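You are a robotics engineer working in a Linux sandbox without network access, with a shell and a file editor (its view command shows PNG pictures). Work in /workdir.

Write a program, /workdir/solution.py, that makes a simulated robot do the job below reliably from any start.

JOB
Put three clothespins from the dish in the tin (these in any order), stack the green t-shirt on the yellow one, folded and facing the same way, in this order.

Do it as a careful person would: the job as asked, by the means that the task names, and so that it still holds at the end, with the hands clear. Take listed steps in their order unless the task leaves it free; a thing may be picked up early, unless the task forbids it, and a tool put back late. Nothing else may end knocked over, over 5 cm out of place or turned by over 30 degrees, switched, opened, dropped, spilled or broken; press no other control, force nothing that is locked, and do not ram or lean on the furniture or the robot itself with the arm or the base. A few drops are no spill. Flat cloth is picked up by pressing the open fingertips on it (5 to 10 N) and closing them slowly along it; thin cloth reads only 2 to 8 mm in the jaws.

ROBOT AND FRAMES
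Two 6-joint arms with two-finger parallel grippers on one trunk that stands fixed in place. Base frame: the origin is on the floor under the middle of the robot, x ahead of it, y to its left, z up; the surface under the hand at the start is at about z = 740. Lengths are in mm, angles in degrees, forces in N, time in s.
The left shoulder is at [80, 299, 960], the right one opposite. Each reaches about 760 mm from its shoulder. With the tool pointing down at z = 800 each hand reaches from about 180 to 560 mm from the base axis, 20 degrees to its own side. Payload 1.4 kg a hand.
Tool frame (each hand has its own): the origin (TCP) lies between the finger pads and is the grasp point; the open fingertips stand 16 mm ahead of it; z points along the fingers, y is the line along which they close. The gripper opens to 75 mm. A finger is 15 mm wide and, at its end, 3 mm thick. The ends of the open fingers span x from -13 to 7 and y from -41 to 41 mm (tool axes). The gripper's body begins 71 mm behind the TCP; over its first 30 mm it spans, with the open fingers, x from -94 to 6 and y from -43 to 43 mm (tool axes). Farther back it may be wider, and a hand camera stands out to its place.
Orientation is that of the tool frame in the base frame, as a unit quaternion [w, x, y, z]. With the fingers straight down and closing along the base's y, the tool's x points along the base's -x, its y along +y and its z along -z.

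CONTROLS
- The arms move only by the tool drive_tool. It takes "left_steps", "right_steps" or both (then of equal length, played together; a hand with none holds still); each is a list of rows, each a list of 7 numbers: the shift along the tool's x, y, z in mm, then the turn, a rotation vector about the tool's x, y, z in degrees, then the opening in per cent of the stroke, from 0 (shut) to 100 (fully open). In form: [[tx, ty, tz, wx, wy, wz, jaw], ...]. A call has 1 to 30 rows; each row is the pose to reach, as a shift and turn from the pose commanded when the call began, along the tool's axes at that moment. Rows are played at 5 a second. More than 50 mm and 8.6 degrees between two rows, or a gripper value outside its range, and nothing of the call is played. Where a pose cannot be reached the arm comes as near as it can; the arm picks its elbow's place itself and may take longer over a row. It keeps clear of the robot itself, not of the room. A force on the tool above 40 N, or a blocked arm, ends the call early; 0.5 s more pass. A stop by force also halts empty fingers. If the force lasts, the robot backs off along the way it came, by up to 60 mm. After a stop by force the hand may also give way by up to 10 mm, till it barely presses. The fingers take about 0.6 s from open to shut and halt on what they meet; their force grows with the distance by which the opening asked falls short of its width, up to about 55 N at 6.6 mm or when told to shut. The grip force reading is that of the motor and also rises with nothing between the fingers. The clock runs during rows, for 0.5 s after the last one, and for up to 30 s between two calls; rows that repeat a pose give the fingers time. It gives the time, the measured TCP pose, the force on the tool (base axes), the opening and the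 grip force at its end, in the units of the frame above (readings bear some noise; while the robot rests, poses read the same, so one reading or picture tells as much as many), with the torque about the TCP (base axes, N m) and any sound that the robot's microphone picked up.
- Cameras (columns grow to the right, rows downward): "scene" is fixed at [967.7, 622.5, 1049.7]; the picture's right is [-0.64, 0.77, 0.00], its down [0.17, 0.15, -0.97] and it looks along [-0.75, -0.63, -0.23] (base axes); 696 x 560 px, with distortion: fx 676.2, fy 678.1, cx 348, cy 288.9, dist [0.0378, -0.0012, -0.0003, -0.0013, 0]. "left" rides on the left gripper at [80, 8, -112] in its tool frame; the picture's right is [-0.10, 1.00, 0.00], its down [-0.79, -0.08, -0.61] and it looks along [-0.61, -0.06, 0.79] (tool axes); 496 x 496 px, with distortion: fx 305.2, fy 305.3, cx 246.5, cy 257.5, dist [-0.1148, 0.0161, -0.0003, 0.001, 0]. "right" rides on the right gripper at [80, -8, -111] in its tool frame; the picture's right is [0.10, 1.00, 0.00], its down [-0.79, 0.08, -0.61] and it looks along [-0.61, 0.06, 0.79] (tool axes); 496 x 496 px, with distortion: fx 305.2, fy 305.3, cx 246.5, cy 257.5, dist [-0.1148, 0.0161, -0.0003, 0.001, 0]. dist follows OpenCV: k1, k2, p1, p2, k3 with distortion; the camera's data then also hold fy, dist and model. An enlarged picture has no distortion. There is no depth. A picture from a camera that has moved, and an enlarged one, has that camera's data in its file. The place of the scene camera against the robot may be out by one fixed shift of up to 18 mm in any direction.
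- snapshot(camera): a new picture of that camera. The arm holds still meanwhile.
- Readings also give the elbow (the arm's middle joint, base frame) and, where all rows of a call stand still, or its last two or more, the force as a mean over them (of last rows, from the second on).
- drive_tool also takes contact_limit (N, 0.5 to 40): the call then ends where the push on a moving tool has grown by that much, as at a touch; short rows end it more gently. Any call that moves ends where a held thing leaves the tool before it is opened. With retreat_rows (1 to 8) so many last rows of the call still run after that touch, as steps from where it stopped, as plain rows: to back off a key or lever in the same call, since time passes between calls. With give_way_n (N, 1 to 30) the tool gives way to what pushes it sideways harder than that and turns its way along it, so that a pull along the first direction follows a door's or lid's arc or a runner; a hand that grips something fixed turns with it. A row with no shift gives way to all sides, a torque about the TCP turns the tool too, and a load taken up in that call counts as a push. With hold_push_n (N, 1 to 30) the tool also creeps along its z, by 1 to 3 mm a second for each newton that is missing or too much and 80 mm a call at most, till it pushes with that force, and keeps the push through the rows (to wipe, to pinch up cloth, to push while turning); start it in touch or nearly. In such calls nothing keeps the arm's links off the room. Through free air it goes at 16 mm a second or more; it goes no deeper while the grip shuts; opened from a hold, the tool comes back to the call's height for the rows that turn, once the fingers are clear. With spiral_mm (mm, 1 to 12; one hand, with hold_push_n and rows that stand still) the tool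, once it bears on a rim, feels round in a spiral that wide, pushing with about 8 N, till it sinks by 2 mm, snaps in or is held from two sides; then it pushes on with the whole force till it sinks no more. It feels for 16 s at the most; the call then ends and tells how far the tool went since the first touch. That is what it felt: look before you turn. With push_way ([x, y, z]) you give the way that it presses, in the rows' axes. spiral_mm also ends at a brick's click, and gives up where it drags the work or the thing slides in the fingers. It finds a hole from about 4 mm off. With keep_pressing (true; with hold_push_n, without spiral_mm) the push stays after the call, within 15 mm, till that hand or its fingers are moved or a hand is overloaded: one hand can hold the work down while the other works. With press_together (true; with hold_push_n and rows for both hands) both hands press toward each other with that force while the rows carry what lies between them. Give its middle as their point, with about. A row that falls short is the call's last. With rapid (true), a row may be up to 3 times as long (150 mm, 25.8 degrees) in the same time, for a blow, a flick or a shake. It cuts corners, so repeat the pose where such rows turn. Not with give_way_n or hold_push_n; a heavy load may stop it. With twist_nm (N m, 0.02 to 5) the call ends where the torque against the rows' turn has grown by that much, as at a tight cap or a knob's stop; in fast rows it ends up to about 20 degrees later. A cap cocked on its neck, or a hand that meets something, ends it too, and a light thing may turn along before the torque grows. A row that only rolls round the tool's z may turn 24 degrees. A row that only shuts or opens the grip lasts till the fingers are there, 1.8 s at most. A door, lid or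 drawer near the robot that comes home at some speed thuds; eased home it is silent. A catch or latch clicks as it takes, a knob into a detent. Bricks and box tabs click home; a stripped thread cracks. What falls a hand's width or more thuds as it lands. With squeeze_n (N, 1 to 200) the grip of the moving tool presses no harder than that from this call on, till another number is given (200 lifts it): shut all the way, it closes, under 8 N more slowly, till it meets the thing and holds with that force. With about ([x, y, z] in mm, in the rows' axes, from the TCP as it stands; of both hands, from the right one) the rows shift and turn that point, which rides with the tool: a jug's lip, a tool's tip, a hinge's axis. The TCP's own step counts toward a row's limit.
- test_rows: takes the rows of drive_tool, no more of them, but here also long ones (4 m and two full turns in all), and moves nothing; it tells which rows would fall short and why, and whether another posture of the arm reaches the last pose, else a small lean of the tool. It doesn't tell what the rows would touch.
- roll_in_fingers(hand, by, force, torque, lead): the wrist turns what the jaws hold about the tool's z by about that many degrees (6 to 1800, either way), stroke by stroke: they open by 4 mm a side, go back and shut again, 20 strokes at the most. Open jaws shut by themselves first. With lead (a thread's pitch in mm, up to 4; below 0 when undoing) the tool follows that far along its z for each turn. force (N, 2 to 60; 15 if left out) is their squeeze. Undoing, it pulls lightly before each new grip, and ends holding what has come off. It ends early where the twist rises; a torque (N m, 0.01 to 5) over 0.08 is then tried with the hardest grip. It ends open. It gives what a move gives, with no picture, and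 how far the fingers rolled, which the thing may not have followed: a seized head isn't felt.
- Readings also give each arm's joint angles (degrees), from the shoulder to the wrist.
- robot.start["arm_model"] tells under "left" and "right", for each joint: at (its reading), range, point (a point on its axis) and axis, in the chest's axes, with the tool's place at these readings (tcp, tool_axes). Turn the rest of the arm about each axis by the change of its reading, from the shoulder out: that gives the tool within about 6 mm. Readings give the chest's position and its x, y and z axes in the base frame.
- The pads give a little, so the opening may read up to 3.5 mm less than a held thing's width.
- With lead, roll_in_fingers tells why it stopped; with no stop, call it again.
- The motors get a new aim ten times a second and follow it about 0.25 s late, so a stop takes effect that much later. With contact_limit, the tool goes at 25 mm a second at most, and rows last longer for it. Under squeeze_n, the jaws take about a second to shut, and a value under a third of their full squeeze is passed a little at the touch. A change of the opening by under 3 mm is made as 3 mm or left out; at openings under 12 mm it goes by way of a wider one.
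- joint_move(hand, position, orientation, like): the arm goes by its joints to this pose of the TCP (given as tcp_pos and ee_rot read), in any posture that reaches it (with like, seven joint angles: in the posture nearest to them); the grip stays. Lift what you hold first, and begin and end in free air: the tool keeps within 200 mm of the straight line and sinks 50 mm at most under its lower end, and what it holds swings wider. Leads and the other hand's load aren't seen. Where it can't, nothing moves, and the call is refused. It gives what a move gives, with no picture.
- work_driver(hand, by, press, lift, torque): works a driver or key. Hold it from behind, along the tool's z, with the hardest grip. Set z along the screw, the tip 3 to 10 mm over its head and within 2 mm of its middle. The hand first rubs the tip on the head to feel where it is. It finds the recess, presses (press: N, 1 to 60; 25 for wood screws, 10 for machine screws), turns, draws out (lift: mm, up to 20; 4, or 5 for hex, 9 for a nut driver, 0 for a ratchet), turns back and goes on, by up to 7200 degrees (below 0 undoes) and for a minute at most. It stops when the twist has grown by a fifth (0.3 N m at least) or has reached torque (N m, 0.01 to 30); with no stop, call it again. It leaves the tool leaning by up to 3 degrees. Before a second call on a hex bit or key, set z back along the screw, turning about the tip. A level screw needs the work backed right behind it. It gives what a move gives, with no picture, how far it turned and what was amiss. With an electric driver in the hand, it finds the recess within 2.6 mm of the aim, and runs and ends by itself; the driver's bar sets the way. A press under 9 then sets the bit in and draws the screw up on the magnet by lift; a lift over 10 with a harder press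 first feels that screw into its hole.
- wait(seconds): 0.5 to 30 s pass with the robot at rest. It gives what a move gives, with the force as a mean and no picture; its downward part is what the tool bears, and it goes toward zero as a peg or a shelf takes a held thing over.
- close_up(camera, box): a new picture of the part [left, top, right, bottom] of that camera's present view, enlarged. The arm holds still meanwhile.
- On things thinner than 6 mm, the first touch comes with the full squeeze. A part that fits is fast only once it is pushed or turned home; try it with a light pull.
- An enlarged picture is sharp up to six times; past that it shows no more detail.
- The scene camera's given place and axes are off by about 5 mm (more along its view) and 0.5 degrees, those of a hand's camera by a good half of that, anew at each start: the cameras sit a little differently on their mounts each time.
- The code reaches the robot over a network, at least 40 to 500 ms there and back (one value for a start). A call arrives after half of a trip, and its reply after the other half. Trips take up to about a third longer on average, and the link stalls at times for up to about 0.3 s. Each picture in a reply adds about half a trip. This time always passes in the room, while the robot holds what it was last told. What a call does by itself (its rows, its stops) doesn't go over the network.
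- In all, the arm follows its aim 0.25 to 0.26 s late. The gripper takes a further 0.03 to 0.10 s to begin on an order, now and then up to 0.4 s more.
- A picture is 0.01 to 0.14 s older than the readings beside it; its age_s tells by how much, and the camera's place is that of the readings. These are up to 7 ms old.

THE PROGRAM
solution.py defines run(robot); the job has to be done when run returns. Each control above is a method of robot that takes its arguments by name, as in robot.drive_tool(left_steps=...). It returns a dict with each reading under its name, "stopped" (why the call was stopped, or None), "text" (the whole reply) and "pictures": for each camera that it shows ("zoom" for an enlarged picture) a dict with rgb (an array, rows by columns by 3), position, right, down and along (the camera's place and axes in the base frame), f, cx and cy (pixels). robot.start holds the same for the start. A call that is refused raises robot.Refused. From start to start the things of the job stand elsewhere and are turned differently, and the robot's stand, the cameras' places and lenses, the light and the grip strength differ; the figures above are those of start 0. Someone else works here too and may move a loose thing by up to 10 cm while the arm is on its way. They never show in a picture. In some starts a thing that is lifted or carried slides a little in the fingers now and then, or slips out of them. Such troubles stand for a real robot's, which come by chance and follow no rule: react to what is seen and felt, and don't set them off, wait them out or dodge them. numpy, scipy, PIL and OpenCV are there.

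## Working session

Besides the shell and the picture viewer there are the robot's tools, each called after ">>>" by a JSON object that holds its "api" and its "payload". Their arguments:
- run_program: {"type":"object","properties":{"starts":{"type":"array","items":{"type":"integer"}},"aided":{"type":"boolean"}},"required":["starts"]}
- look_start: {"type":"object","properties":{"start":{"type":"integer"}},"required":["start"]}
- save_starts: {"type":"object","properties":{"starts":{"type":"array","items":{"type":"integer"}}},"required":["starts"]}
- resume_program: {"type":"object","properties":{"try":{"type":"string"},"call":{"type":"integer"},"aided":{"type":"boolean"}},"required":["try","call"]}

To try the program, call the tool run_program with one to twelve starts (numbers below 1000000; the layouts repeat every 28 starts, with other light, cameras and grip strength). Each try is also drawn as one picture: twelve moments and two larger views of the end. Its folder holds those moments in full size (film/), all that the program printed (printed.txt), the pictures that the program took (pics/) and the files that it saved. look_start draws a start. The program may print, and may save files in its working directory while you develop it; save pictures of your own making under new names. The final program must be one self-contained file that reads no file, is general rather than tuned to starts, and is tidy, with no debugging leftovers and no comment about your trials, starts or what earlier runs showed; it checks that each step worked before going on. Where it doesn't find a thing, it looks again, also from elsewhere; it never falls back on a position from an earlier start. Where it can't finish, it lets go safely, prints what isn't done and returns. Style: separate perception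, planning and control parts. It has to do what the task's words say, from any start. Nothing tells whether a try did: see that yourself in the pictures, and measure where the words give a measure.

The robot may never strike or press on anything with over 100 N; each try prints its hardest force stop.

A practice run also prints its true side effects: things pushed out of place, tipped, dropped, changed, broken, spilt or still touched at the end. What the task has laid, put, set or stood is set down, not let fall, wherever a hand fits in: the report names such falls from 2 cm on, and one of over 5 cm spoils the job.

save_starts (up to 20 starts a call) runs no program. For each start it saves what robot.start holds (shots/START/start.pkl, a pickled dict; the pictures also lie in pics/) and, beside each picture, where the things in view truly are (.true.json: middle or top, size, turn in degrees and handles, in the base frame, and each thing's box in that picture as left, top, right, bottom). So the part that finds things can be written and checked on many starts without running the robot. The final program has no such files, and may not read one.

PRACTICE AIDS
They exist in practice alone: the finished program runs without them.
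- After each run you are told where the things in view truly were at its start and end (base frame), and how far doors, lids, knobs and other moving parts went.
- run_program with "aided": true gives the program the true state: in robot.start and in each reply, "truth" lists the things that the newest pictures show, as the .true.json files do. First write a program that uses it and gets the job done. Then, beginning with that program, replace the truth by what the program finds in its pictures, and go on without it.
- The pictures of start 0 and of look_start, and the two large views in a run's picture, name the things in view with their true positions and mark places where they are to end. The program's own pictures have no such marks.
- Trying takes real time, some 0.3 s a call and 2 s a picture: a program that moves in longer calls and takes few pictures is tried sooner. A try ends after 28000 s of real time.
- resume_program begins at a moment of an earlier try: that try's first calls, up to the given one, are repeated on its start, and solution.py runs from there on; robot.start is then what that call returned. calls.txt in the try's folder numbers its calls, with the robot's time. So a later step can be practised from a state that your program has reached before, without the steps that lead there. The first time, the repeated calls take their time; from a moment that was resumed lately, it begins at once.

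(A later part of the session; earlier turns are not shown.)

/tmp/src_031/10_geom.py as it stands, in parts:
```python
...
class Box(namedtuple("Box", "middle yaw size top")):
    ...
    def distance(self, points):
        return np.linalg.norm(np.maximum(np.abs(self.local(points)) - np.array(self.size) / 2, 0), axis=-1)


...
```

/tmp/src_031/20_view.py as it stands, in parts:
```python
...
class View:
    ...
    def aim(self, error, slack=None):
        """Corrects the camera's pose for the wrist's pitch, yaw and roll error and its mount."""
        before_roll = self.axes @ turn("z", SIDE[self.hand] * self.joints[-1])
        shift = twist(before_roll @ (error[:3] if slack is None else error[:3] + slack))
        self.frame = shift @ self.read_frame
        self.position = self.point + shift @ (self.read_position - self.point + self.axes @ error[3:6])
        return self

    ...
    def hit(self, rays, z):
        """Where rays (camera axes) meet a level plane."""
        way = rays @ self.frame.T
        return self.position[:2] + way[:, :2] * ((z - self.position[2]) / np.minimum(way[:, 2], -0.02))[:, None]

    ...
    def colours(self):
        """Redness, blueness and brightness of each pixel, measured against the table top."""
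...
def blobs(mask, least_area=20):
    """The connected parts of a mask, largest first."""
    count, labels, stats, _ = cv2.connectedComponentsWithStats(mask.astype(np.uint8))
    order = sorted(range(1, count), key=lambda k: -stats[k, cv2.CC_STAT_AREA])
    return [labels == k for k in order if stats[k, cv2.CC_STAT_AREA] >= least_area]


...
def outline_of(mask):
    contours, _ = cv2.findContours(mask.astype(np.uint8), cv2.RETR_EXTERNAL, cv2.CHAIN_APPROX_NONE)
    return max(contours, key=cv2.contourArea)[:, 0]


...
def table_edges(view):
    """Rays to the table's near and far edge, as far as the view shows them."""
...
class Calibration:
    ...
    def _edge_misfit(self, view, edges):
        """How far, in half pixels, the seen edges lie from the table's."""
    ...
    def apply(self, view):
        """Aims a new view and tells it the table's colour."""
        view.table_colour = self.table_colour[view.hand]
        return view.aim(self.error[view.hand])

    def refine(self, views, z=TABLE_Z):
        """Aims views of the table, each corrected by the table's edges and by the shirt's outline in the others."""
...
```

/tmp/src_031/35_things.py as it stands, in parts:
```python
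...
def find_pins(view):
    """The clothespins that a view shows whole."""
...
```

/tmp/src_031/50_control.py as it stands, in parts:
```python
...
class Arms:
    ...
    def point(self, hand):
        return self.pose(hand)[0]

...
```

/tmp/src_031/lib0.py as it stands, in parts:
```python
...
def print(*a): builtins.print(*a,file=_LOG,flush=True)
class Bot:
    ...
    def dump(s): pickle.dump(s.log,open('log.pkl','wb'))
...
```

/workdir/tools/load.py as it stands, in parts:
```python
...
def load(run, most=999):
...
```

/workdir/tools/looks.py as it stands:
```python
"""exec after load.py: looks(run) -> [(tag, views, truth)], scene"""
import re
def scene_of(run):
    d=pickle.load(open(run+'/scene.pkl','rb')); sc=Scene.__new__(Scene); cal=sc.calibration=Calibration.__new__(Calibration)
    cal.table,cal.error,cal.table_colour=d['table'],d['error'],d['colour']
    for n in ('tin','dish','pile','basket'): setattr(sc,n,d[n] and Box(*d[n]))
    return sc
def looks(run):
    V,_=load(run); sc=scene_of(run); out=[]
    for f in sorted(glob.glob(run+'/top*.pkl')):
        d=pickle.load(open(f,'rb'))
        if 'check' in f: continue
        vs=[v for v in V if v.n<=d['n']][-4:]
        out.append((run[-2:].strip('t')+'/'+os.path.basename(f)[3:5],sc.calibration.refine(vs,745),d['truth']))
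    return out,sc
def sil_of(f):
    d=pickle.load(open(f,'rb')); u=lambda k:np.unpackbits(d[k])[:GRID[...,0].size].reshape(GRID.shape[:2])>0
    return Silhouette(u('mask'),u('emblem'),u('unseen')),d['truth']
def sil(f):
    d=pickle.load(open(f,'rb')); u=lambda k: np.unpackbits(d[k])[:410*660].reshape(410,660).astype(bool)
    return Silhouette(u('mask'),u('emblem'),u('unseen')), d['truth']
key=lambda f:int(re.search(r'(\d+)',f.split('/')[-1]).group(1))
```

View /workdir/v/t.png

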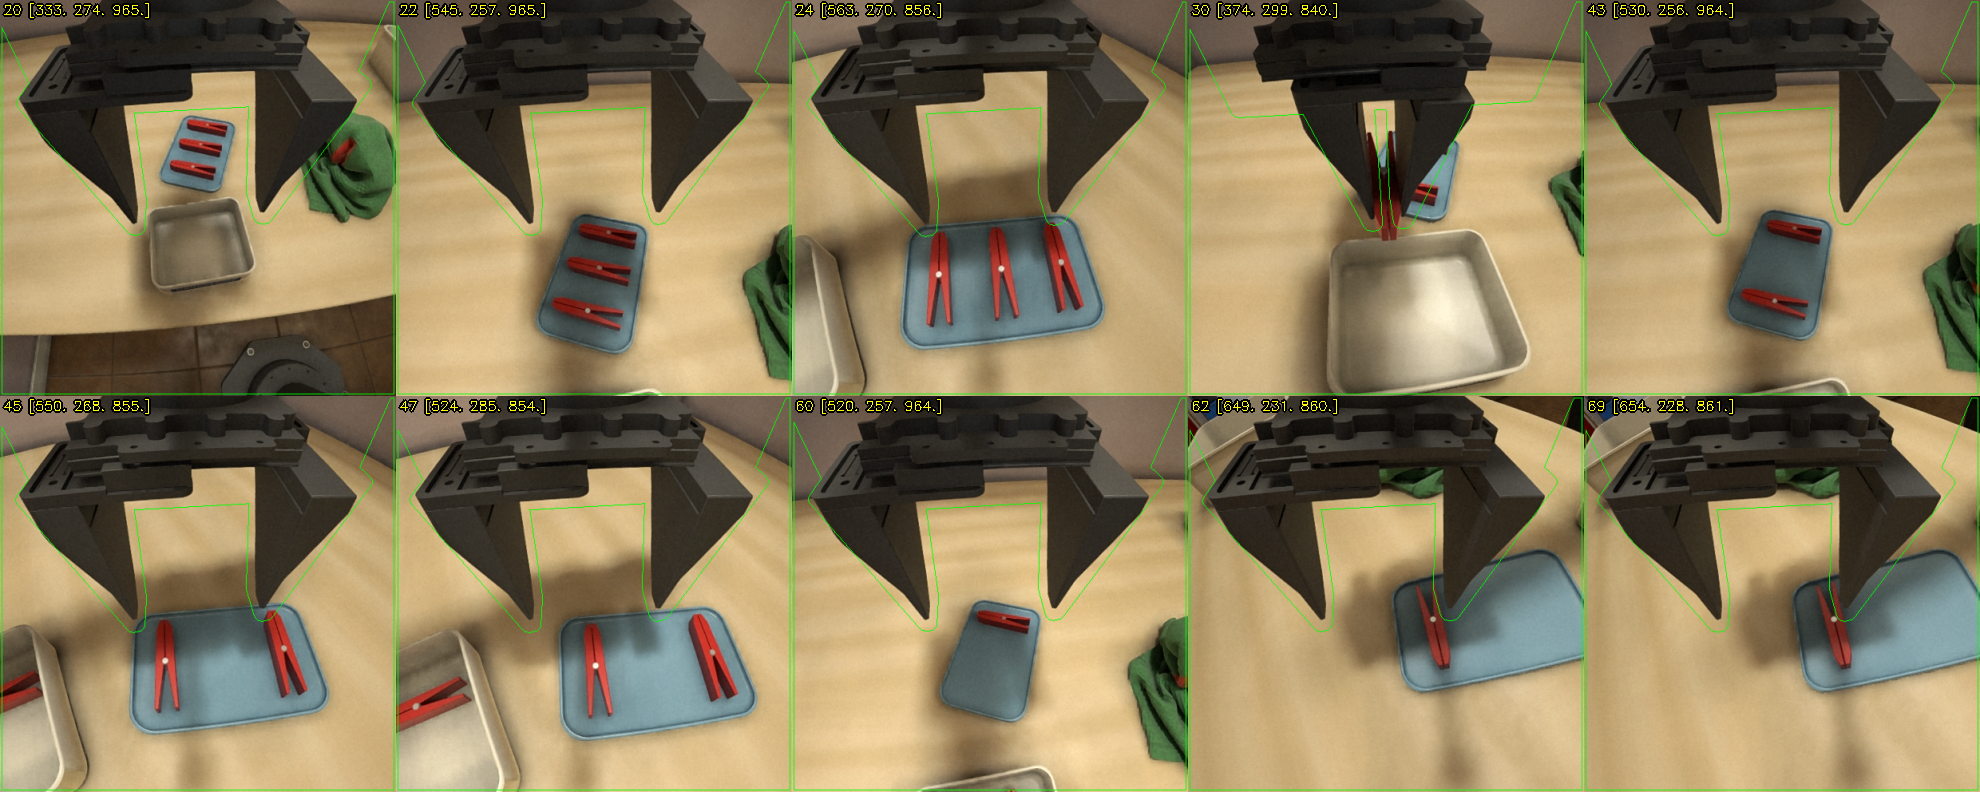

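```bash
cd /workdir; cat > /tmp/pitch.py <<'E'
exec(open('/workdir/tools/load.py').read()); exec(open('/workdir/tools/looks.py').read())
import pickle
out={}
for R in sys.argv[2:]:
    V,_=load(R,most=int(sys.argv[1])); sc=scene_of(R); cal=sc.calibration; rows=[]
    for v in V:
        cal.apply(v); E=table_edges(v)
        for name,rays in E.items():
            def f(p):
                v.aim(cal.error[v.hand],np.array([p[1],p[0],0.])); return np.r_[cal._edge_misfit(v,{name:rays}),p[1]*.5]
            r=least_squares(f,[0.,0.]); q=v.joints
            lean=180-(q[1]+q[3]+q[4])
            rows.append((v.hand,v.n,name,r.x[0],r.x[1],lean,q,v.point,v.axes))
    out[R]=(cal.error,rows)
pickle.dump(out,open('/tmp/pitch_%s.pkl'%sys.argv[2][-11:],'wb'))
E
timeout 500 python3 /tmp/pitch.py 110 runs/031_start58; python3 - <<'E'
import pickle,numpy as np
np.set_printoptions(precision=0,suppress=True)
for R,(err,rows) in pickle.load(open('/tmp/pitch_031_start58.pkl','rb')).items():
    seen=set()
    for h,n,name,p,o,lean,q,pt,ax in rows:
        k=(h,name,round(lean/3),round(q[6]/10),round(pt[0]/30))
        if h=='left' and k not in seen: print(h,n,name,f"pitch {p+err[h][1]:5.1f} oth {o:4.1f} lean {lean:4.0f}",np.array(q),pt); seen.add(k)
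E
```

```text
left 1 near pitch   7.6 oth  0.2 lean    0 [-50.   3.   0. 103.  74.  90. -50.] [200. 518. 976.]
left 4 near pitch   7.3 oth  0.6 lean   12 [24.  0.  0. 85. 82. 89. 24.] [ 302.  171. 1058.]
left 7 near pitch   7.8 oth -0.5 lean   -0 [ -2.  15.   0.  88.  77.  90. -26.] [361. 328. 977.]
left 10 near pitch   7.6 oth  1.1 lean   -0 [11. 25.  0. 85. 70. 90. 46.] [400. 201. 930.]
left 13 near pitch   8.4 oth  0.1 lean   10 [-14.  14.   0.  84.  72.  91. -24.] [ 381.  400. 1000.]
left 16 near pitch   9.0 oth -2.3 lean   20 [  3. -16.   0. 113.  62.  89.   8.] [ 299.  280. 1000.]
left 20 near pitch   7.7 oth  1.7 lean    1 [ 5. 10.  0. 97. 72. 90.  5.] [333. 274. 965.]
left 32 near pitch   7.8 oth  0.3 lean   -0 [ -3.  20.   0.  88.  72.  90. -33.] [382. 342. 948.]
left 36 near pitch   7.3 oth  2.1 lean    0 [12. 22.  0. 86. 72. 90. 42.] [382. 202. 949.]
left 153 near pitch   8.1 oth -1.8 lean   -0 [ 5. 11.  0. 97. 73. 90.  5.] [334. 272. 964.]
left 159 near pitch   4.9 oth -3.1 lean   12 [35.  8.  0. 77. 84. 89. 35.] [ 297.   99. 1061.]
left 162 far pitch  11.3 oth  1.1 lean   25 [22. 36.  0. 41. 77. 89. 23.] [ 487.  104. 1048.]
left 171 near pitch   2.2 oth  0.5 lean   65 [ 46. -23.   0. 135.   3.  90.   0.] [ 315.   39. 1025.]
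left 202 near pitch   2.3 oth  0.6 lean   65 [ 46. -23.   0. 135.   4.  90.   0.] [ 313.   38. 1025.]
left 227 far pitch   9.1 oth  1.0 lean   29 [24. 49.  0. 71. 31. 89. -0.] [552.  79. 833.]
left 244 far pitch  12.1 oth  1.3 lean   26 [22. 37.  0. 40. 77. 89. 23.] [ 488.  101. 1052.]
left 287 near pitch  10.0 oth  0.0 lean    8 [ 23.  18.   0. 118.  36.  89.  27.] [338. 160. 836.]
```

```bash
cd /workdir; cat > /tmp/p58b.py <<'E'
exec(open('/workdir/tools/load.py').read()); exec(open('/workdir/tools/looks.py').read())
R='runs/031_start58'; V,_=load(R,most=36); sc=scene_of(R); cal=sc.calibration
T0=np.array([[513,271],[562,254],[611,236.]]); T1=np.array([[535,260],[633,225.]])
for v in V:
    if v.hand=='left' and v.n in (1,4,7,10,13,16,20,22,24,41,43,45,47,58,60,62,69):
        cal.apply(v); T=T0 if v.n<26 else T1 if v.n<50 else T1[1:]
        red=v.colours()[0]>.5
        B=[b for b in blobs(red,40) if sc.dish.distance(v.hit(v.rays(outline_of(b)),753).mean(0))<70 and sc.tin.distance(v.hit(v.rays(outline_of(b)),753).mean(0))>10][:len(T)]
        if len(B)<len(T): print(v.n,'few'); continue
        rays=[v.rays(outline_of(b)) for b in B]
        def mid(): return np.array(sorted([cv2.minAreaRect(v.hit(r,753).astype(np.float32))[0] for r in rays]))
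        m0=mid()
        def f(p): v.aim(cal.error['left'],np.array([p[1],p[0],0.])); return (mid()-T).ravel()
        r=least_squares(f,[0.1,0.1],diff_step=1e-2); q=v.joints
        print(v.n,v.point,'lean',round(180-q[1]-q[3]-q[4]),'roll',q[6],'off',(m0-T).mean(0),'slack',r.x,'res',np.abs(r.fun).max().round(1), 'read cam',(v.read_position-v.point)@v.axes)
E
python3 /tmp/p58b.py
```

```text
1 few
4 [ 301.9  171.2 1058.4] lean 12 roll 23.9 off [ -1.6 -11.8] slack [ 0.8 -1.7] res 8.4 read cam [  80.3    7.7 -111.8]
7 [360.6 328.5 977.3] lean 0 roll -26.5 off [-2.8  2.6] slack [-0.3  0.5] res 0.9 read cam [  80.2    7.8 -111.5]
10 [399.9 201.3 930.1] lean 0 roll 45.8 off [3.7 4.2] slack [0.4 1.1] res 10.2 read cam [  80.4    8.5 -111.4]
13 [ 380.7  400.3 1000. ] lean 10 roll -23.9 off [ 9.1 14.8] slack [2.8 2.6] res 1.7 read cam [  80.5    8.4 -111.6]
16 [299.2 280.1 999.6] lean 20 roll 7.9 off [9.3 0.4] slack [1.  0.2] res 1.7 read cam [  80.1    8.1 -111.7]
20 [333.1 274.  965.3] lean 1 roll 4.9 off [-3.9  0.3] slack [-0.6 -0. ] res 0.7 read cam [  80.6    8.2 -111.6]
22 [544.9 256.9 965.1] lean 17 roll 4.8 off [59.5 -4.9] slack [14.3 -0.1] res 1.7 read cam [  80.4    8.5 -111.8]
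24 [563.3 269.9 856.1] lean 8 roll 68.4 off [10.  13.2] slack [5.3 6.7] res 4.9 read cam [  79.8    8.2 -111.6]
41 [333.2 273.  964.1] lean 0 roll 4.9 off [-20.4  10.8] slack [-2.7  2.5] res 2.5 read cam [  80.2    7.9 -111.6]
43 [529.8 256.1 964.5] lean 15 roll 4.9 off [21.6  6. ] slack [4.9 2. ] res 2.2 read cam [  80.5    7.8 -111.8]
45 [550.  268.2 854.6] lean 8 roll 68.3 off [-6.8 23. ] slack [-1.7 11.7] res 7.6 read cam [  79.8    8.3 -111.5]
47 [524.3 285.3 853.5] lean 8 roll 66.3 off [-8.2 22.6] slack [-1.  11.5] res 7.6 read cam [  79.7    7.8 -111.5]
58 [337.9 271.9 964.7] lean 0 roll 5.3 off [-14.8  10.2] slack [-1.6  2.5] res 0.0 read cam [  80.3    8.2 -111.4]
60 [520.4 256.6 964.4] lean 13 roll 5.0 off [20.5  3.7] slack [3.9 1.5] res 0.0 read cam [  80.4    8.4 -111.7]
62 [649.  230.7 860.1] lean 24 roll -99.6 off [-17.  -13.1] slack [-7. -8.] res 0.0 read cam [  80.5    7.3 -111.9]
69 [653.5 228.2 861.4] lean 24 roll -99.6 off [-17.  -13.9] slack [-6.9 -8.4] res 0.0 read cam [  80.     7.5 -111.7]
```

```bash
cd /workdir; cat > /tmp/p31.py <<'E'
exec(open('/workdir/tools/load.py').read()); exec(open('/workdir/tools/looks.py').read())
T={56:[(500,284),(552,283),(604,283)],58:[(513,271),(562,254),(611,236)],61:[(508,284),(559,277),(610,269)],62:[(519,342),(571,338),(623,333)],63:[(513,372),(564,384),(614,397)],65:[(513,355),(559,331),(605,306)],67:[(491,376),(543,373),(595,370)],68:[(462,376),(511,393),(560,410)],70:[(514,254),(566,250),(618,245)],71:[(517,143),(568,137),(620,131)],75:[(511,293),(563,293),(615,293)],76:[(514,229),(565,239),(616,249)]}
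for s,t in T.items():
    R=f'runs/031_start{s}'; V,_=load(R,most=32); sc=scene_of(R); cal=sc.calibration; t=np.array(t,float); out=[]
    for v in V[12:]:
        if v.hand!='left' or v.point[2]<845 or v.n>70: continue
        (cal.refine([v]) if v.point[2]>900 else cal.apply(v))
        P=[p.middle for p in find_pins(v) if sc.tin.distance(p.middle)>0]
        if not P: continue
        P=np.array(sorted(P,key=lambda p:p[0])); q=v.joints
        d=P[-1]-t[-1] if v.point[2]>900 else min((p-u for p in P[:1] for u in t),key=np.linalg.norm)
        out.append(f"{'H' if v.point[2]<900 else 'T' if v.point[0]<420 else 'D'}{round(180-q[1]-q[3]-q[4])}:{d[0]:.0f},{d[1]:.0f}")
    log=open(R+'/log.txt').read()
    print(s,cal.error['left'][:3],' '.join(out[:9]),'| ovh',re.findall(r'PLACE.* (\S+\.\d)\n',log),re.findall(r'SWAY (.*)',log)[0])
E
timeout 550 python3 /tmp/p31.py
```

```text
56 [-0.7 -2.3 -0.7] D10:-5,7 H-2:-2,3 D10:-3,6 H-2:-1,4 D10:-3,6 H10:-2,4 | ovh ['-6.0', '-10.0', '-9.5'] set()
58 [-0.7  8.  -0.2] T1:-3,1 D17:69,-7 H8:10,13 T0:-0,0 D15:49,-7 H8:11,14 H8:11,13 T0:7,-1 D13:43,-7 | ovh ['-21.0', '7.0'] set()
61 [-0.   0.3 -3.3] T0:-7,-2 D10:-3,1 H0:-5,1 T0:1,-1 D10:4,-1 H2:2,-1 T0:1,-1 D10:4,-1 H10:12,-7 | ovh ['1.0', '2.5', '6.0', '14.5', '4.0'] set()
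62 [-0.6 -1.4  0.3] T0:-2,-1 D14:-1,-0 H-1:1,3 T0:-1,0 D14:-1,-0 H5:1,3 T0:-2,-1 D14:-1,-1 H13:2,-1 | ovh ['1.5', '-6.5', '-1.0'] set()
63 [-1.  -1.2  3.1] D12:1,3 H-1:0,-3 D12:0,3 H5:1,-2 D12:1,4 H13:3,8 | ovh ['1.5', '-2.5', '-6.5'] set()
65 [-1.3  1.2 -3.3] T0:-92,47 D10:1,1 H1:1,2 D10:3,-1 H7:4,1 D10:6,-2 H17:9,0 | ovh ['0.5', '2.5', '11.5'] set()
67 [-0.5  2.8 -2.1] T0:3,2 D8:5,0 H3:1,9 T0:5,2 D8:10,-0 H3:8,8 T0:10,1 D8:14,-1 H9:11,-10 | ovh ['1.5', '1.0', '1.0'] set()
68 [-0.5 -2.3 -1.5] T0:-5,-3 D4:1,-3 H-2:2,-2 T0:-6,-3 D4:1,-3 H-2:3,-2 T0:-5,-3 D4:1,-3 H4:4,-1 | ovh ['2.0', '2.0', '-5.0'] set()
70 [-1.  -0.4 -2.5] T0:-3,0 D12:-2,0 H-1:-2,-5 T0:-3,1 D12:-3,2 H1:-1,-5 T0:-3,2 D12:-2,2 H-1:19,-8 | ovh ['-2.5', '-2.5', '0.5'] set()
71 [ 0.5  0.7 -0.7] T0:4,-4 D20:5,-2 H1:-2,-11 T0:7,-3 D20:7,-1 H7:5,5 T0:9,-4 D20:13,-3 H21:12,4 | ovh ['4.0', '2.5', '4.5'] set()
75 [ 2.7 -0.8 -2.8] D10:-2,-1 H-1:2,-8 D10:7,1 H3:4,0 D10:8,-0 H15:9,0 | ovh ['-3.5', '-12.0', '-13.0'] set()
76 [-0.2  0.3 -3.5] T0:-5,-5 D12:-1,-2 H0:1,-7 T0:-2,-4 D12:-0,-1 H0:0,2 T0:-0,-5 D12:2,-1 H12:3,2 | ovh ['-0.5', '2.0', '0.0'] set()
```

```bash
cd /workdir && wc -l src/*.py && cat src/60_job.py
```

```text
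    29 src/00_head.py
   147 src/10_geom.py
   344 src/20_view.py
   229 src/30_ground.py
   165 src/35_things.py
   290 src/40_plan.py
    95 src/50_control.py
   309 src/55_skills.py
   403 src/60_job.py
   107 src/lib0.py
  2118 total
# ----------------------------------------------------------------------------
# The job's steps
# ----------------------------------------------------------------------------

class PinJob:
    """Moves three pins into the tin."""

    COUNT = 3

    def __init__(self, worker):
        self.worker, self.arms, self.scene = worker, worker.arms, worker.scene
        self.taken = np.zeros((0, 2))   # the places in the tin that pins cover, along and across it

    def do(self):
        placed = 0
        for attempt in range(5 * self.COUNT):
            try:
                inside = self.count()
                pins = [] if min(inside, placed) >= self.COUNT else self.find_loose_pins()
                if not pins:
                    break
                self.put_in(self.pick_up(pins[(attempt - placed) // 2 % len(pins)]))
                placed += 1
            except self.worker.troubles as trouble:
                print(f"Trying again: {trouble}.")
                self.back_off()
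        else:
            inside = self.count()
        self.find_dish()
        if inside < self.COUNT - (placed >= self.COUNT):
            raise Failure("not all three clothespins are seen in the tin")

    def view_over(self, spot):
        self.worker.make_room(["left"])
        return self.worker.view_from("left", at_height(spot - [42, 0], 965), 0, 0)

    def count(self):
        """How many pins are seen in the tin; a pin covers about 0.6 of its box."""
        view = self.view_over(self.scene.tin.middle)
        self.find_tin(view)
        self.taken = covered_in_tin(view, self.scene.tin)
        return round(len(self.taken) * CELL ** 2 / (0.6 * np.prod(PIN.size)))

    def loose_pins(self, view):
        return [pin for pin in find_pins(view) if self.scene.tin.distance(pin.middle) > 0]

    def find_loose_pins(self):
        """Pins outside of the tin, nearest first; looks at the dish, and then all round it."""
        tin, dish = self.scene.tin.middle, self.scene.dish.middle
        for spot in (dish, tin, (tin + dish) / 2 - [0, 170], (tin + dish) / 2 + [0, 150]):
            loose = self.loose_pins(self.view_over(spot))
            if loose:
                break
        return sorted(loose, key=lambda pin: pin.middle[0])

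    def find_dish(self):
        """Brings the dish's place up to date; gripping pins may have dragged it."""
        known = self.scene.dish
        self.scene.dish = find_slab([self.view_over(known.middle)], "blue", DISH, around(known.middle, 140), 0.2) or known

    def find_tin(self, view):
        """Brings the tin's place up to date, with new views if it does not seem to be where it was."""
        known, hand = self.scene.tin, view.hand
        tin = find_container([view], TIN, around(known.middle, 130), 0.3)
        if tin is None or np.linalg.norm(tin.middle - known.middle) > 12 or abs(wrap(tin.yaw - known.yaw, 180)) > 10:
            views = []
            for offset, yaw in (((10, 70), -30), ((-40, 0), 0), ((10, -70), 30)):
                pose = looking(hand, at_height(known.middle + offset, 950), 0, yaw)
                self.arms.move({hand: [pose._replace(opening=self.arms.aim[hand].opening)]}, rest=STILL)
                views.append(self.worker.view(hand))
            tin = find_container(views, TIN, around(known.middle, 160), 0.55)
        if tin is None:
            raise Failure("the tin is not to be seen")
        self.scene.tin = tin._replace(yaw=known.yaw + wrap(tin.yaw - known.yaw, 180))

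    def pick_up(self, pin):
        """Grips a pin and carries it over the tin; gives the hand."""
        arms = self.arms
        hand, grip, pin = self.aim_at(pin)
        arms.move({hand: [shifted(grip, UP * 30)]})
        arms.move({hand: [shifted(grip, UP * -3)]}, speed=70, rest=1)
        rise = arms.point(hand)[2] - grip.point[2]
        if rise > 13:
            raise Failure("a finger came down on a clothespin")
        grip = shifted(grip, UP * max(rise - 0.5, -2), 0.0)
        arms.move({hand: [shifted(grip, grip.axes[:, 0] * (k % 2) * 1.5) for k in range(1, 9)]}, squeeze_n=30)
        over = shifted(self.worker.level(hand, plan_pin_place(hand, self.scene.tin, self.taken, 0)), UP * 76)
        lifted = shifted(grip, UP * (36 if self.scene.tin.distance(pin.middle) > 70 else 60))
        arms.move({hand: [lifted, lifted._replace(axes=over.axes)]}, speed=150)
        self.check_grip(hand)
        arms.move({hand: [over._replace(point=at_height(lifted.point, over.point[2])), over]}, speed=180, rest=STILL)
        return hand

    def put_in(self, hand):
        """Sets the held pin down in the tin; where it comes to rest too high, as on the rim, it is aimed anew."""
        arms = self.arms
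        for too_high in (4, 4, 12):
            view = self.worker.view(hand)
            self.find_tin(view)
            place = self.worker.level(hand, plan_pin_place(hand, self.scene.tin, self.taken, overhang_in_hand(view)))
            arms.move({hand: [shifted(place, UP * 58), shifted(place, UP * 20)]}, speed=110, rest=1)
            self.check_grip(hand)
            if arms.point(hand)[2] < place.point[2] + 26:
                arms.move({hand: [place]}, speed=50, rest=1)
            if arms.point(hand)[2] < place.point[2] + too_high:
                opening = arms.opening(hand) + 11
                arms.move({hand: [shifted(place, UP * dz, opening) for dz in (1.5, 0, 1.5, 25, 100)]}, squeeze_n=200)
                return
            arms.move({hand: [shifted(place, UP * 76)]}, speed=110, rest=STILL)
        raise Failure("the clothespin did not go into the tin")

    def aim_at(self, pin):
        """Hovers over a pin till a look from there finds it under the fingers; gives the hand, its grip and the pin."""
        hand, grip = plan_pin_grip(pin, self.scene.tin, [])
        for _ in range(4):
            self.worker.make_room([hand])
            self.arms.move({hand: [shifted(self.worker.level(hand, grip), UP * 95, STROKE)]}, rest=STILL)
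            seen = sorted(self.loose_pins(self.worker.view(hand)), key=lambda other: np.linalg.norm(other.middle - pin.middle))
            if not seen:
                break
            hovering, expected, pin = hand, pin, seen[0]
            hand, grip = plan_pin_grip(pin, self.scene.tin, seen[1:])
            if hand == hovering and np.linalg.norm(pin.middle - expected.middle) < 25:
                return hand, self.worker.level(hand, grip), pin
        raise Failure("a clothespin is not where it was")

    def check_grip(self, hand):
        if not 6 < self.arms.opening(hand) < 27:
            raise Failure("the hand holds no clothespin")

    def back_off(self):
        """Sets down a pin that is still held, on the free table, and lifts the hands."""
        arms = self.arms
        for hand in self.worker.holders():
            spot = np.array([self.scene.tin.middle[0] + 60, self.scene.lane()[1] - 60])
            down = self.worker.level(hand, tips_at(spot, TABLE_Z + 4, tool_axes(bearing(hand, spot))))
            arms.move({hand: [arms.step(hand, UP * 70), shifted(down, UP * 90), down]}, speed=100)
        arms.move({hand: [arms.step(hand, UP * dz, max(arms.opening(hand), 30)) for dz in (2, 0, max(900 - arms.aim[hand].point[2], 2))]
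                   for hand in HANDS}, squeeze_n=200)


# A fold along the shirt: where it lies, how far its flap is drawn toward the collar, and how the hand goes about it.
SideFold = namedtuple("SideFold", "half_width back opening inset rise sweep")


class ShirtJob:
    """Spreads the green shirt face down, folds it and lays it on the pile."""

    CORNER_FOLD = SideFold(half_width=76, back=0, opening=28, inset=6, rise=0.9, sweep=22)
    SLEEVE_FOLD = SideFold(half_width=88, back=30, opening=36, inset=12, rise=0.65, sweep=45)
    HEM_SHORT = 103.0   # the strip's length less the way of the hands that fold it
    MOST_STEPS, MOST_FOLDS = 75, 5
    STEPS_FOR_A_FOLD = 28   # a stack is not taken apart with fewer steps left

    def __init__(self, worker):
        self.worker, self.arms, self.scene = worker, worker.arms, worker.scene
        self.bed, self.hem_spot, self.home = plan_bed(self.scene), plan_hem_spot(self.scene), None
        self.holds, self.pick_ups, self.folds = [], 0, 0

    def do(self):
        troubles_in_a_row = 0
        for steps_left in range(self.MOST_STEPS, 0, -1):
            try:
                self.return_pile()
                shirt, afresh = self.worker.look_at_shirt(), troubles_in_a_row >= 2
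                flat = None if afresh else self.ready_to_fold(shirt)
                if flat is None:
                    self.spread(shirt, afresh)
                else:
                    self.holds = []
                    self.fold_hem(self.fold_sides(shirt, flat), flat.yaw)
                    fault = self.stack(flat.yaw)
                    if fault is None or self.folds >= self.MOST_FOLDS or steps_left < self.STEPS_FOR_A_FOLD:
                        break
                    print(f"Folding again: {fault}.")
                troubles_in_a_row = 0
            except self.worker.troubles as trouble:
                print(f"Trying again: {trouble}.")
                troubles_in_a_row += 1
                self.worker.recover()
        else:
            fault = "the green t-shirt is not folded and stacked"
        self.return_pile()
        if fault is not None:
            raise Failure(fault)

    # Spreading

    def ready_to_fold(self, shirt):
        """The shirt's place if it lies flat and face down on its bed, else None."""
        flat, misfit = fit_flat(shirt, 0, (self.bed.yaw,))
        body_misfit = fit_flat(shirt, 270, (flat.yaw,))[1]
        patience = 1 + 0.15 * max(self.holds.count("hem") - 1, 0)
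        on_bed = abs(flat.yaw - self.bed.yaw) < 12 and np.linalg.norm(flat.collar - self.bed.collar) < 50
        if on_bed and misfit < 10 * patience and body_misfit < 7 * patience and shirt.print_area() < 500:
            return flat
        return None

    def spread(self, shirt, afresh):
        """Lifts the shirt by the best hold that it offers and lays it out; starts afresh where that leads nowhere."""
        worker, bed = self.worker, self.bed
        hold = None if afresh else plan_hold(shirt, self.scene, self.holds[-1] if self.holds else None)
        name, wishes = hold or (None, None)
        if name is None or len(self.holds) >= 10 and name != "hem" or self.holds[-3:] == [name] * 3:
            name, wishes = None, plan_pick_up(shirt, self.scene, self.pick_ups % 3)
            self.holds, self.pick_ups = [], self.pick_ups + 1
        self.holds.append(name)
        middle = np.array([470.0, np.clip(self.scene.lane_middle(), -70, 70)])
        if len(wishes) == 1:
            (holder, wish), = wishes.items()
            worker.hang_up(holder, wish, shirt)
            length = worker.take_lowest(holder)
            gap = np.clip(0.75 * length, 200, 330)
            worker.carry_abreast([(middle, 1270, gap, 80, 80)])
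            worker.lay_toward(worker.stretch(middle, 1270, max(gap, length - 20), 80, 80), 310, 320, roll=80)
        elif name == "hem":
            worker.pinch(wishes, shirt)
            worker.lift(bed.place(260, 0), 220)
            worker.carry_abreast([(bed.place(110, 0), 1190, 220, 45)])
            gap = worker.stretch(bed.place(110, 0), 1190, 235, 45)
            if gap < 318:
                worker.lay_away(gap, bed)
            else:
                self.holds[-1] = "side"
                worker.lay_toward(gap, 310, 320)
        else:
            worker.pinch(wishes, shirt)
            worker.lift(middle, 260)
            worker.carry_abreast([(middle, 1250, 280, 75)])
            gap = worker.stretch(middle, 1250, 300, 75)
            worker.lay_toward(gap, *((300, 305, self.hem_spot) if name == "sleeves" else (310, 320)))

    # Folding

    def fold_sides(self, shirt, flat):
        """Folds in the corners of the hem, then the sleeves, which those folds draw toward the hem; gives the strip."""
        along, across = flat.axes()
        hem = shirt.edge(shirt.section(flat.place(370, 0), across)[0], along) - along * 22
        for hand in HANDS:
            self.fold_in(hand, shirt, flat, hem, self.CORNER_FOLD)
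        shirt = self.worker.look_at_shirt()
        neck = flat.place(0, find_neck(shirt, flat))
        chest = hem + unit(neck - hem) * 283
        chest += across * ((neck - chest) @ across) / 2
        for hand in HANDS:
            self.fold_in(hand, shirt, flat, chest, self.SLEEVE_FOLD)
        return self.fold_in_again(flat, hem, chest)

    def fold_in_again(self, flat, hem, chest):
        """Looks at the strip, and folds in a corner or a sleeve that lies open."""
        along, across = flat.axes()
        strip = self.worker.look_at_shirt(TABLE_Z + 10)
        for _ in range(2):
            changed = False
            for hand in HANDS:
                tip = strip.tip(across * SIDE[hand])
                ahead = min((tip - hem) @ along, 0)
                middle = hem + (chest - hem) * ahead / ((chest - hem) @ along)
                fold = self.CORNER_FOLD._replace(back=ahead) if ahead > -130 else self.SLEEVE_FOLD._replace(back=0)
                if (tip - middle) @ across * SIDE[hand] > fold.half_width + 42:
                    self.fold_in(hand, strip, flat, middle, fold)
                    changed = True
            if not changed:
                break
            strip = self.worker.look_at_shirt(TABLE_Z + 10)
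        return strip

    def fold_in(self, hand, shirt, flat, middle, fold):
        """Folds in the edge that lies abreast of a place on the shirt's middle line; a look at the strip checks it later."""
        along, outward = flat.axes() * [[1], [SIDE[hand]]]
        wish = Wish(shirt.edge(middle, outward) - outward * fold.inset, -outward, 60, fold.opening, flat.yaw, 25)
        try:
            travel = 2 * ((self.worker.pinch({hand: wish}, shirt)[hand] - middle) @ outward - fold.half_width) - 16
            self.worker.fold_over({hand: -outward * max(travel, 30)}, fold.rise, 6, fold.sweep, fold.opening * 2 / 3,
                                  last_shift=-along * fold.back)
        except self.worker.troubles as trouble:
            print(f"A side may lie open: {trouble}.")
            self.worker.recover()

    def fold_hem(self, strip, yaw):
        """Folds the strip's hem up to the middle of its shoulders."""
        worker, along, across = self.worker, heading(yaw), heading(yaw + 90)
        box = strip.box(yaw)
        (chest, width), (hem, _) = (strip.section(box.place(share * box.size[0], 0), across) for share in (-0.3, 0.42))
        if not (150 < width < 215 and box.size[1] < 235 and box.size[0] > 380):
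            raise Failure("the t-shirt's sides are not folded in")
        outward = {hand: unit(along + across * SIDE[hand]) for hand in HANDS}
        spots = worker.pinch({hand: Wish(strip.tip(way) - way * 20, -unit(along + way), 56, 46.0, yaw - SIDE[hand] * 55, 10,
                                         (45, 48, 51, 42, 39)) for hand, way in outward.items()}, strip, 10)
        deeper = {hand: np.clip(box.size[0] / 2 - 20 - box.local(spot)[0], 0, 20) for hand, spot in spots.items()}
        worker.fold_over({hand: unit(chest - hem) * (box.size[0] - self.HEM_SHORT - 2 * deeper[hand]) for hand in HANDS},
                         0.65, 14, 45, 24.0, {hand: tool_axes(yaw - SIDE[hand] * 80, 36) for hand in HANDS})

    # Stacking

    def stack(self, yaw):
        """Lays the packet on the pile; tells what is not neat about it there, or gives None."""
        packet = self.worker.look_at_shirt(TABLE_Z + 15)
        spots, length = self.find_fold(packet, yaw)
        if self.fetch_pile(np.linalg.norm(spots["left"] - spots["right"]), length):
            packet = self.worker.look_at_shirt(TABLE_Z + 15)
            spots, length = self.find_fold(packet, yaw)
        self.turn_onto_pile(packet, spots, yaw, length)
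        self.folds += 1
        return self.check_stack()

    def find_fold(self, packet, yaw):
        """The two places at which to take the packet's fold, and the packet's length."""
        along, across = heading(yaw), heading(yaw + 90)
        middle, width = packet.section(packet.edge(packet.middle, along) - along * 30, across)
        length = packet.box(yaw).size[0]
        if not (135 < width < 220 and 195 < length < 262):
            raise Failure("the t-shirt is not folded to size")
        gap = max(width - 38, 118)
        return {hand: packet.edge(middle + across * SIDE[hand] * gap / 2, along) - along * 12 for hand in HANDS}, length

    def fetch_pile(self, gap, length):
        """Finds the pile and slides it within reach; tells whether it had to be slid."""
        for pushes in range(4):
            self.find_pile()
            shift = plan_pile_shift(self.scene.pile, gap - 10, length)
            if not shift.any():
                return pushes > 0
            self.worker.push_pile(shift + unit(shift) * 10)
        raise Failure("the pile does not come within reach")

    def return_pile(self):
        """Slides the pile back to where it stood; tells whether it had to be slid."""
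        way_home = np.zeros(2) if self.home is None else self.home - self.scene.pile.middle
        if abs(way_home @ self.scene.pile.axes()[1]) < 20:
            return False
        self.worker.push_pile(way_home + unit(way_home) * 2)
        return True

    def views_of_pile(self):
        self.worker.make_room(["right"])
        pile = self.scene.pile
        return [self.worker.view_from("right", at_height(pile.place(along, across), z), 0, pile.yaw + yaw)
                for along, across, z, yaw in ((-75, 0, 1000, 0), (40, 70, 970, -25), (110, 0, 930, 0), (40, -70, 970, 25))]

    def find_pile(self):
        pile = find_slab(self.views_of_pile(), "yellow", PILE, around(self.scene.pile.middle, 200), 0.3)
        if pile is None:
            raise Failure("the yellow t-shirt is not to be seen")
        self.scene.pile = pile
        if self.home is None:
            self.home = pile.middle

    def turn_onto_pile(self, packet, spots, yaw, length):
        """Lifts the packet by the corners of its fold, and lays it on the pile with its front up."""
        worker, pile = self.worker, self.scene.pile
        inward = {hand: heading(yaw - 90 * SIDE[hand]) for hand in HANDS}
        spots = worker.pinch({hand: Wish(spots[hand], way, 16, 50.0, angle_of(way), 0, FOLD_LEANS)
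                              for hand, way in inward.items()}, packet, 15)
        middle, gap = (spots["left"] + spots["right"]) / 2, np.linalg.norm(spots["left"] - spots["right"])
        worker.carry_both([hold_fold(middle - heading(yaw) * back, TABLE_Z + height, yaw, gap)
                           for back, height in ((35, 90), (100, 190), (135, 255), (115, 305))], speed=150)
        worker.set_down(plan_lay_on_pile(pile, gap, length), 120)
        worker.let_go({hand: -heading(pile.yaw) * 22 for hand in HANDS}, 30.0)

    def look_at_stack(self):
        views = self.views_of_pile()
        shirt = find_shirt(views, self.scene.pile.top + 12)
        if shirt is None or self.scene.pile.distance(shirt.middle) > 0:
            raise Failure("the green t-shirt is not on the pile")
        return shirt, views

    def check_stack(self):
        """Tells what is not neat about the stack, or gives None; a pile that was fetched is slid home and checked again.

        The first folds have to keep well within the limits.
        """
        limit = 0.68 + 0.06 * self.folds
        shirt, views = self.look_at_stack()
        edges = (edge_error(shirt, self.scene.pile, views) / NEAT_WITHIN, "does not lie on the pile's edges")
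        offset = self.scene.pile.middle - shirt.middle
        share, fault = max(edges, *shape_faults(shirt, self.scene.pile.yaw))
        for _ in range(3):
            if share > limit or not self.return_pile():
                break
            shirt, _ = self.look_at_stack()
            self.scene.pile = self.scene.pile._replace(middle=shirt.middle + offset)
            share, fault = max(shape_faults(shirt, self.scene.pile.yaw))
        return f"the green t-shirt {fault}" if share > limit else None


def run(robot):
    worker = Worker(robot)
    try:
        worker.survey()
    except worker.troubles as trouble:
        print(f"Nothing is done: {trouble}.")
        return
    for job in (PinJob, ShirtJob):
        try:
            job(worker).do()
        except worker.troubles as trouble:
            print(f"Not done: {trouble}.")
            worker.recover()
    try:
        worker.make_room([])
    except worker.troubles as trouble:
        print(f"The hands are not clear: {trouble}.")
```

```bash
cd /workdir && cat src/35_things.py
```

```text
# ----------------------------------------------------------------------------
# Perception: tin, dish, pins, pile and basket
# ----------------------------------------------------------------------------

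TIN = Box(None, None, (127.0, 107.0), TABLE_Z + 45)
DISH = Box(None, None, (168.0, 108.0), TABLE_Z + 8)
PIN = Box(None, None, (78.0, 18.0), TABLE_Z + 20)
PILE = Box(None, None, (203.0, 178.0), TABLE_Z + 42)    # from the fold to the shoulders
PILE_MIDDLE, PILE_SIZE = 10.0, (229.0, 189.0)           # of the whole pile, along from the middle of that box
BASKET = Box(None, None, (324.0, 254.0), TABLE_Z + 100)
WORKTOP = ((220, -620), (680, 620))
NEAT_WITHIN, NEAT_JUT = 25.0, 15.0                      # how far a neat fold may be off the pile, and may stick out
PRINT_AREA, PRINT_BELOW_COLLAR = 3200.0, 149.0          # of the red print on a smooth shirt


def edge_field(view, z, image, where):
    """Strength and doubled direction of an image's edges, as complex numbers on the grid."""
    layers = cv2.GaussianBlur(from_above(view, np.dstack([where, image]), z), (0, 0), 0.6)
    slope = np.gradient(layers[..., 1:], axis=0) + 1j * np.gradient(layers[..., 1:], axis=1)
    strength = np.sqrt((np.abs(slope) ** 2).sum(-1)) + 1e-6
    return (slope ** 2).sum(-1) / strength / (strength + 0.08) * shrunk(layers[..., 0] > 0.99, 1)


def fit_outline(field, shape, region):
    """The box whose sides run along the most edges, and the mean strength of these."""
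    length, width = shape.size
    along, across = (np.linspace(-0.4 * size, 0.4 * size, int(size / 2)) for size in shape.size)
    sides = np.array([(s * length / 2, t, 1) for s in (-1, 1) for t in across]
                     + [(t, s * width / 2, -1) for s in (-1, 1) for t in along])
    reach = int(np.hypot(length, width) / 2 / CELL) + 1
    allowed = np.all((GRID >= region[0]) & (GRID <= region[1]), axis=-1)
    window = tuple(slice(max(cells.min() - reach, 0), cells.max() + reach) for cells in np.nonzero(allowed))
    field = cv2.GaussianBlur(np.dstack([field.real, field.imag])[window].astype(np.float32), (0, 0), 1.0)

    def best_place(yaw):
        kernel = np.zeros((2 * reach + 1,) * 2, np.float32)
        cells = np.round(sides[:, :2] @ [heading(yaw), heading(yaw + 90)] / CELL).astype(int) + reach
        np.add.at(kernel, tuple(cells.T), sides[:, 2] / len(sides))
        facing = cv2.transform(field, heading(2 * yaw)[None])
        scores = cv2.filter2D(facing, -1, kernel, borderType=cv2.BORDER_CONSTANT) * allowed[window]
        return float(scores.max()), yaw, int(scores.argmax())

    _, yaw, _ = max(best_place(yaw) for yaw in range(0, 180, 4))
    fit, yaw, cell = max(best_place(yaw + more) for more in np.arange(-3, 3.1, 0.75))
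    return shape._replace(middle=GRID[window].reshape(-1, 2)[cell], yaw=wrap(yaw, 180)), fit


def find_container(views, shape, region, least_fit):
    """An open, plain-coloured container, by the edges that the views show at the height of its rim."""
    field = 0
    for view in views:
        coloured = sum(view.mask(colour) for colour in ("green", "red", "yellow", "blue"))
        plain = view.clear & ~grown(shrunk(coloured, 1), 3)
        field = field + edge_field(view, shape.top - 1, np.log(view.rgb + 8.0), plain)
    box, fit = fit_outline(field, shape, region)
    return box if fit > least_fit else None


def find_slab(views, colour, shape, region, least_fit):
    """A flat, oblong thing, by the outline of its colour."""
    z = TABLE_Z + 0.78 * (shape.top - TABLE_Z)
    field = sum(edge_field(view, z, cv2.blur(np.float32(view.mask(colour)), (3, 3)), view.clear) for view in views)
    box, fit = fit_outline(field, shape, region)
    return box if fit > least_fit else None


def around(point, distance):
    return np.asarray(point)[:2] - distance, np.asarray(point)[:2] + distance


def find_pins(view):
    """The clothespins that a view shows whole."""
    pins, hidden, cloth = [], grown(~view.clear, 2), grown(view.mask("green"), 3)
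    for blob in blobs(shrunk(grown(view.mask("red"), 1), 1), 40):
        flat = view.hit(view.rays(outline_of(blob)), PIN.top - 7).astype(np.float32)
        middle, size, _ = cv2.minAreaRect(flat)
        if (not (66 < max(size) < 240 and min(size) > 12 and 200 < middle[0] < 760)
                or (blob & hidden).any() or cloth[grown(blob, 2) & ~blob].mean() > 0.4):
            continue
        if max(size) < 100 and min(size) < 46:
            moments = cv2.moments(flat)
            yaw = angle_of([moments["mu20"] - moments["mu02"], 2 * moments["mu11"]]) / 2
            pins.append(PIN._replace(middle=np.array(middle), yaw=yaw))
        else:
            pins += touching_pins(GRID[from_above(view, blob, PIN.top - 7) > 0.5])
    return pins


def touching_pins(cells):
    """The pins that make up one red patch, the one that lies the most apart first."""
    def fit(pin):
        distance = pin.distance(cells)
        return (distance == 0).sum() - 0.3 * ((distance > 0) & (distance < 6)).sum()

    pins = []
    while 150 < len(cells) < 1500 and len(pins) < 3:
        pins.append(max((PIN._replace(middle=cell, yaw=yaw) for cell in cells[::5] for yaw in range(0, 180, 6)), key=fit))
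        cells = cells[pins[-1].distance(cells) > 4]
    return pins


def overhang_in_hand(view):
    """How far the middle of a held pin lies from the fingers toward the camera, by the end that shows between them."""
    along = np.arange(0.0, -75, -0.5)
    points = np.stack(np.broadcast_arrays(along[:, None], np.arange(-14, 15), TIP_AHEAD / 2), -1)
    red = sample(view, view.colours()[0] > 0.27, points @ view.axes.T + view.point).sum(1) >= 2
    ends = along[~red & (along < -15)]
    return np.clip(ends[0] + 45, -22, 22) if len(ends) else 0.0


def covered_in_tin(view, tin):
    """The cells of the tin, along and across it, that a view from above shows red."""
    return tin.local(GRID[(from_above(view, view.mask("red"), PIN.top - 4) > 0.5) & (tin.distance(GRID) == 0)])


def shape_faults(shirt, yaw):
    """What may be amiss with the folded shirt itself, each with its share of what is still neat."""
    box = min((shirt.box(yaw + more) for more in range(-10, 11)), key=lambda box: np.prod(box.size))
    along, across = box.local(GRID[shirt.emblem].mean(0)) if shirt.emblem.any() else box.size
    return [(np.abs(box.size - np.array(PILE_SIZE)).max() / NEAT_WITHIN, "is not folded to the pile's size"),
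            (max(shirt.jutting(box.yaw) / NEAT_JUT, (1 - shirt.area / np.prod(box.size)) / 0.2), "is not square"),
            ((PRINT_AREA - shirt.print_area()) / 1150, "is not smooth"),
            (max(abs(box.size[0] / 2 - along - PRINT_BELOW_COLLAR) / 25, abs(across) / 21), "does not show its collar in the middle")]


def edge_error(shirt, pile, views):
    """How far the folded shirt's edges lie from the pile's at the most, as it was found and as it still shows."""
    box = shirt.box(pile.yaw)
    offset, excess = pile.local(box.middle) - [PILE_MIDDLE, 0], box.size - np.array(PILE_SIZE)
    (yellow,), _ = vote(views, lambda view: [view.mask("yellow")], pile.top - 4)
    bare = box.distance(GRID[shrunk(yellow > 0.6, 3) & (pile.distance(GRID) < 120)])
    return max((np.abs(offset) + np.abs(excess) / 2).max(), np.percentile(bare, 90) if len(bare) > 100 else 0)


class Scene:
    """Where the things stand on the table."""

    def __init__(self, views):
        self.calibration = Calibration(views)
        self.tin = find_container(views, TIN, WORKTOP, 1.0)
        self.dish = find_slab(views, "blue", DISH, WORKTOP, 0.4)
        self.pile = find_slab(views, "yellow", PILE, WORKTOP, 0.3)
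        behind = ((560 if self.pile is None else self.pile.middle[0] + 266, -640), (920, 640))
        self.basket = find_container(views, BASKET, behind, 0.3)

    def missing(self):
        return [name for name in ("tin", "dish", "pile") if getattr(self, name) is None]

    def obstacles(self, z=TABLE_Z):
        """What fingers at some height keep off: the things, with some room round them, and the drop at the table's edge."""
        pile = self.pile._replace(middle=self.pile.place(PILE_MIDDLE, 0), size=np.add(PILE_SIZE, (0, 3)))
        tin = self.tin._replace(size=np.add(self.tin.size, 8), top=self.tin.top + 6)
        basket = self.basket and self.basket._replace(size=np.add(self.basket.size, 12), top=self.basket.top + 6)
        near, _, yaw = self.calibration.table
        drop = Box([near, 0] - heading(yaw) * 204, yaw, (400, 1600), TABLE_Z)
        return [box for box in (tin, self.dish, pile, basket, drop) if box is not None and box.top >= z]

    def lane(self):
        """The right and the left bound of the free table between pile and tin."""
        return self.pile.corners()[:, 1].max() + 10, self.tin.corners()[:, 1].min() - 5

    def lane_middle(self):
        return float(np.mean(self.lane()))
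```

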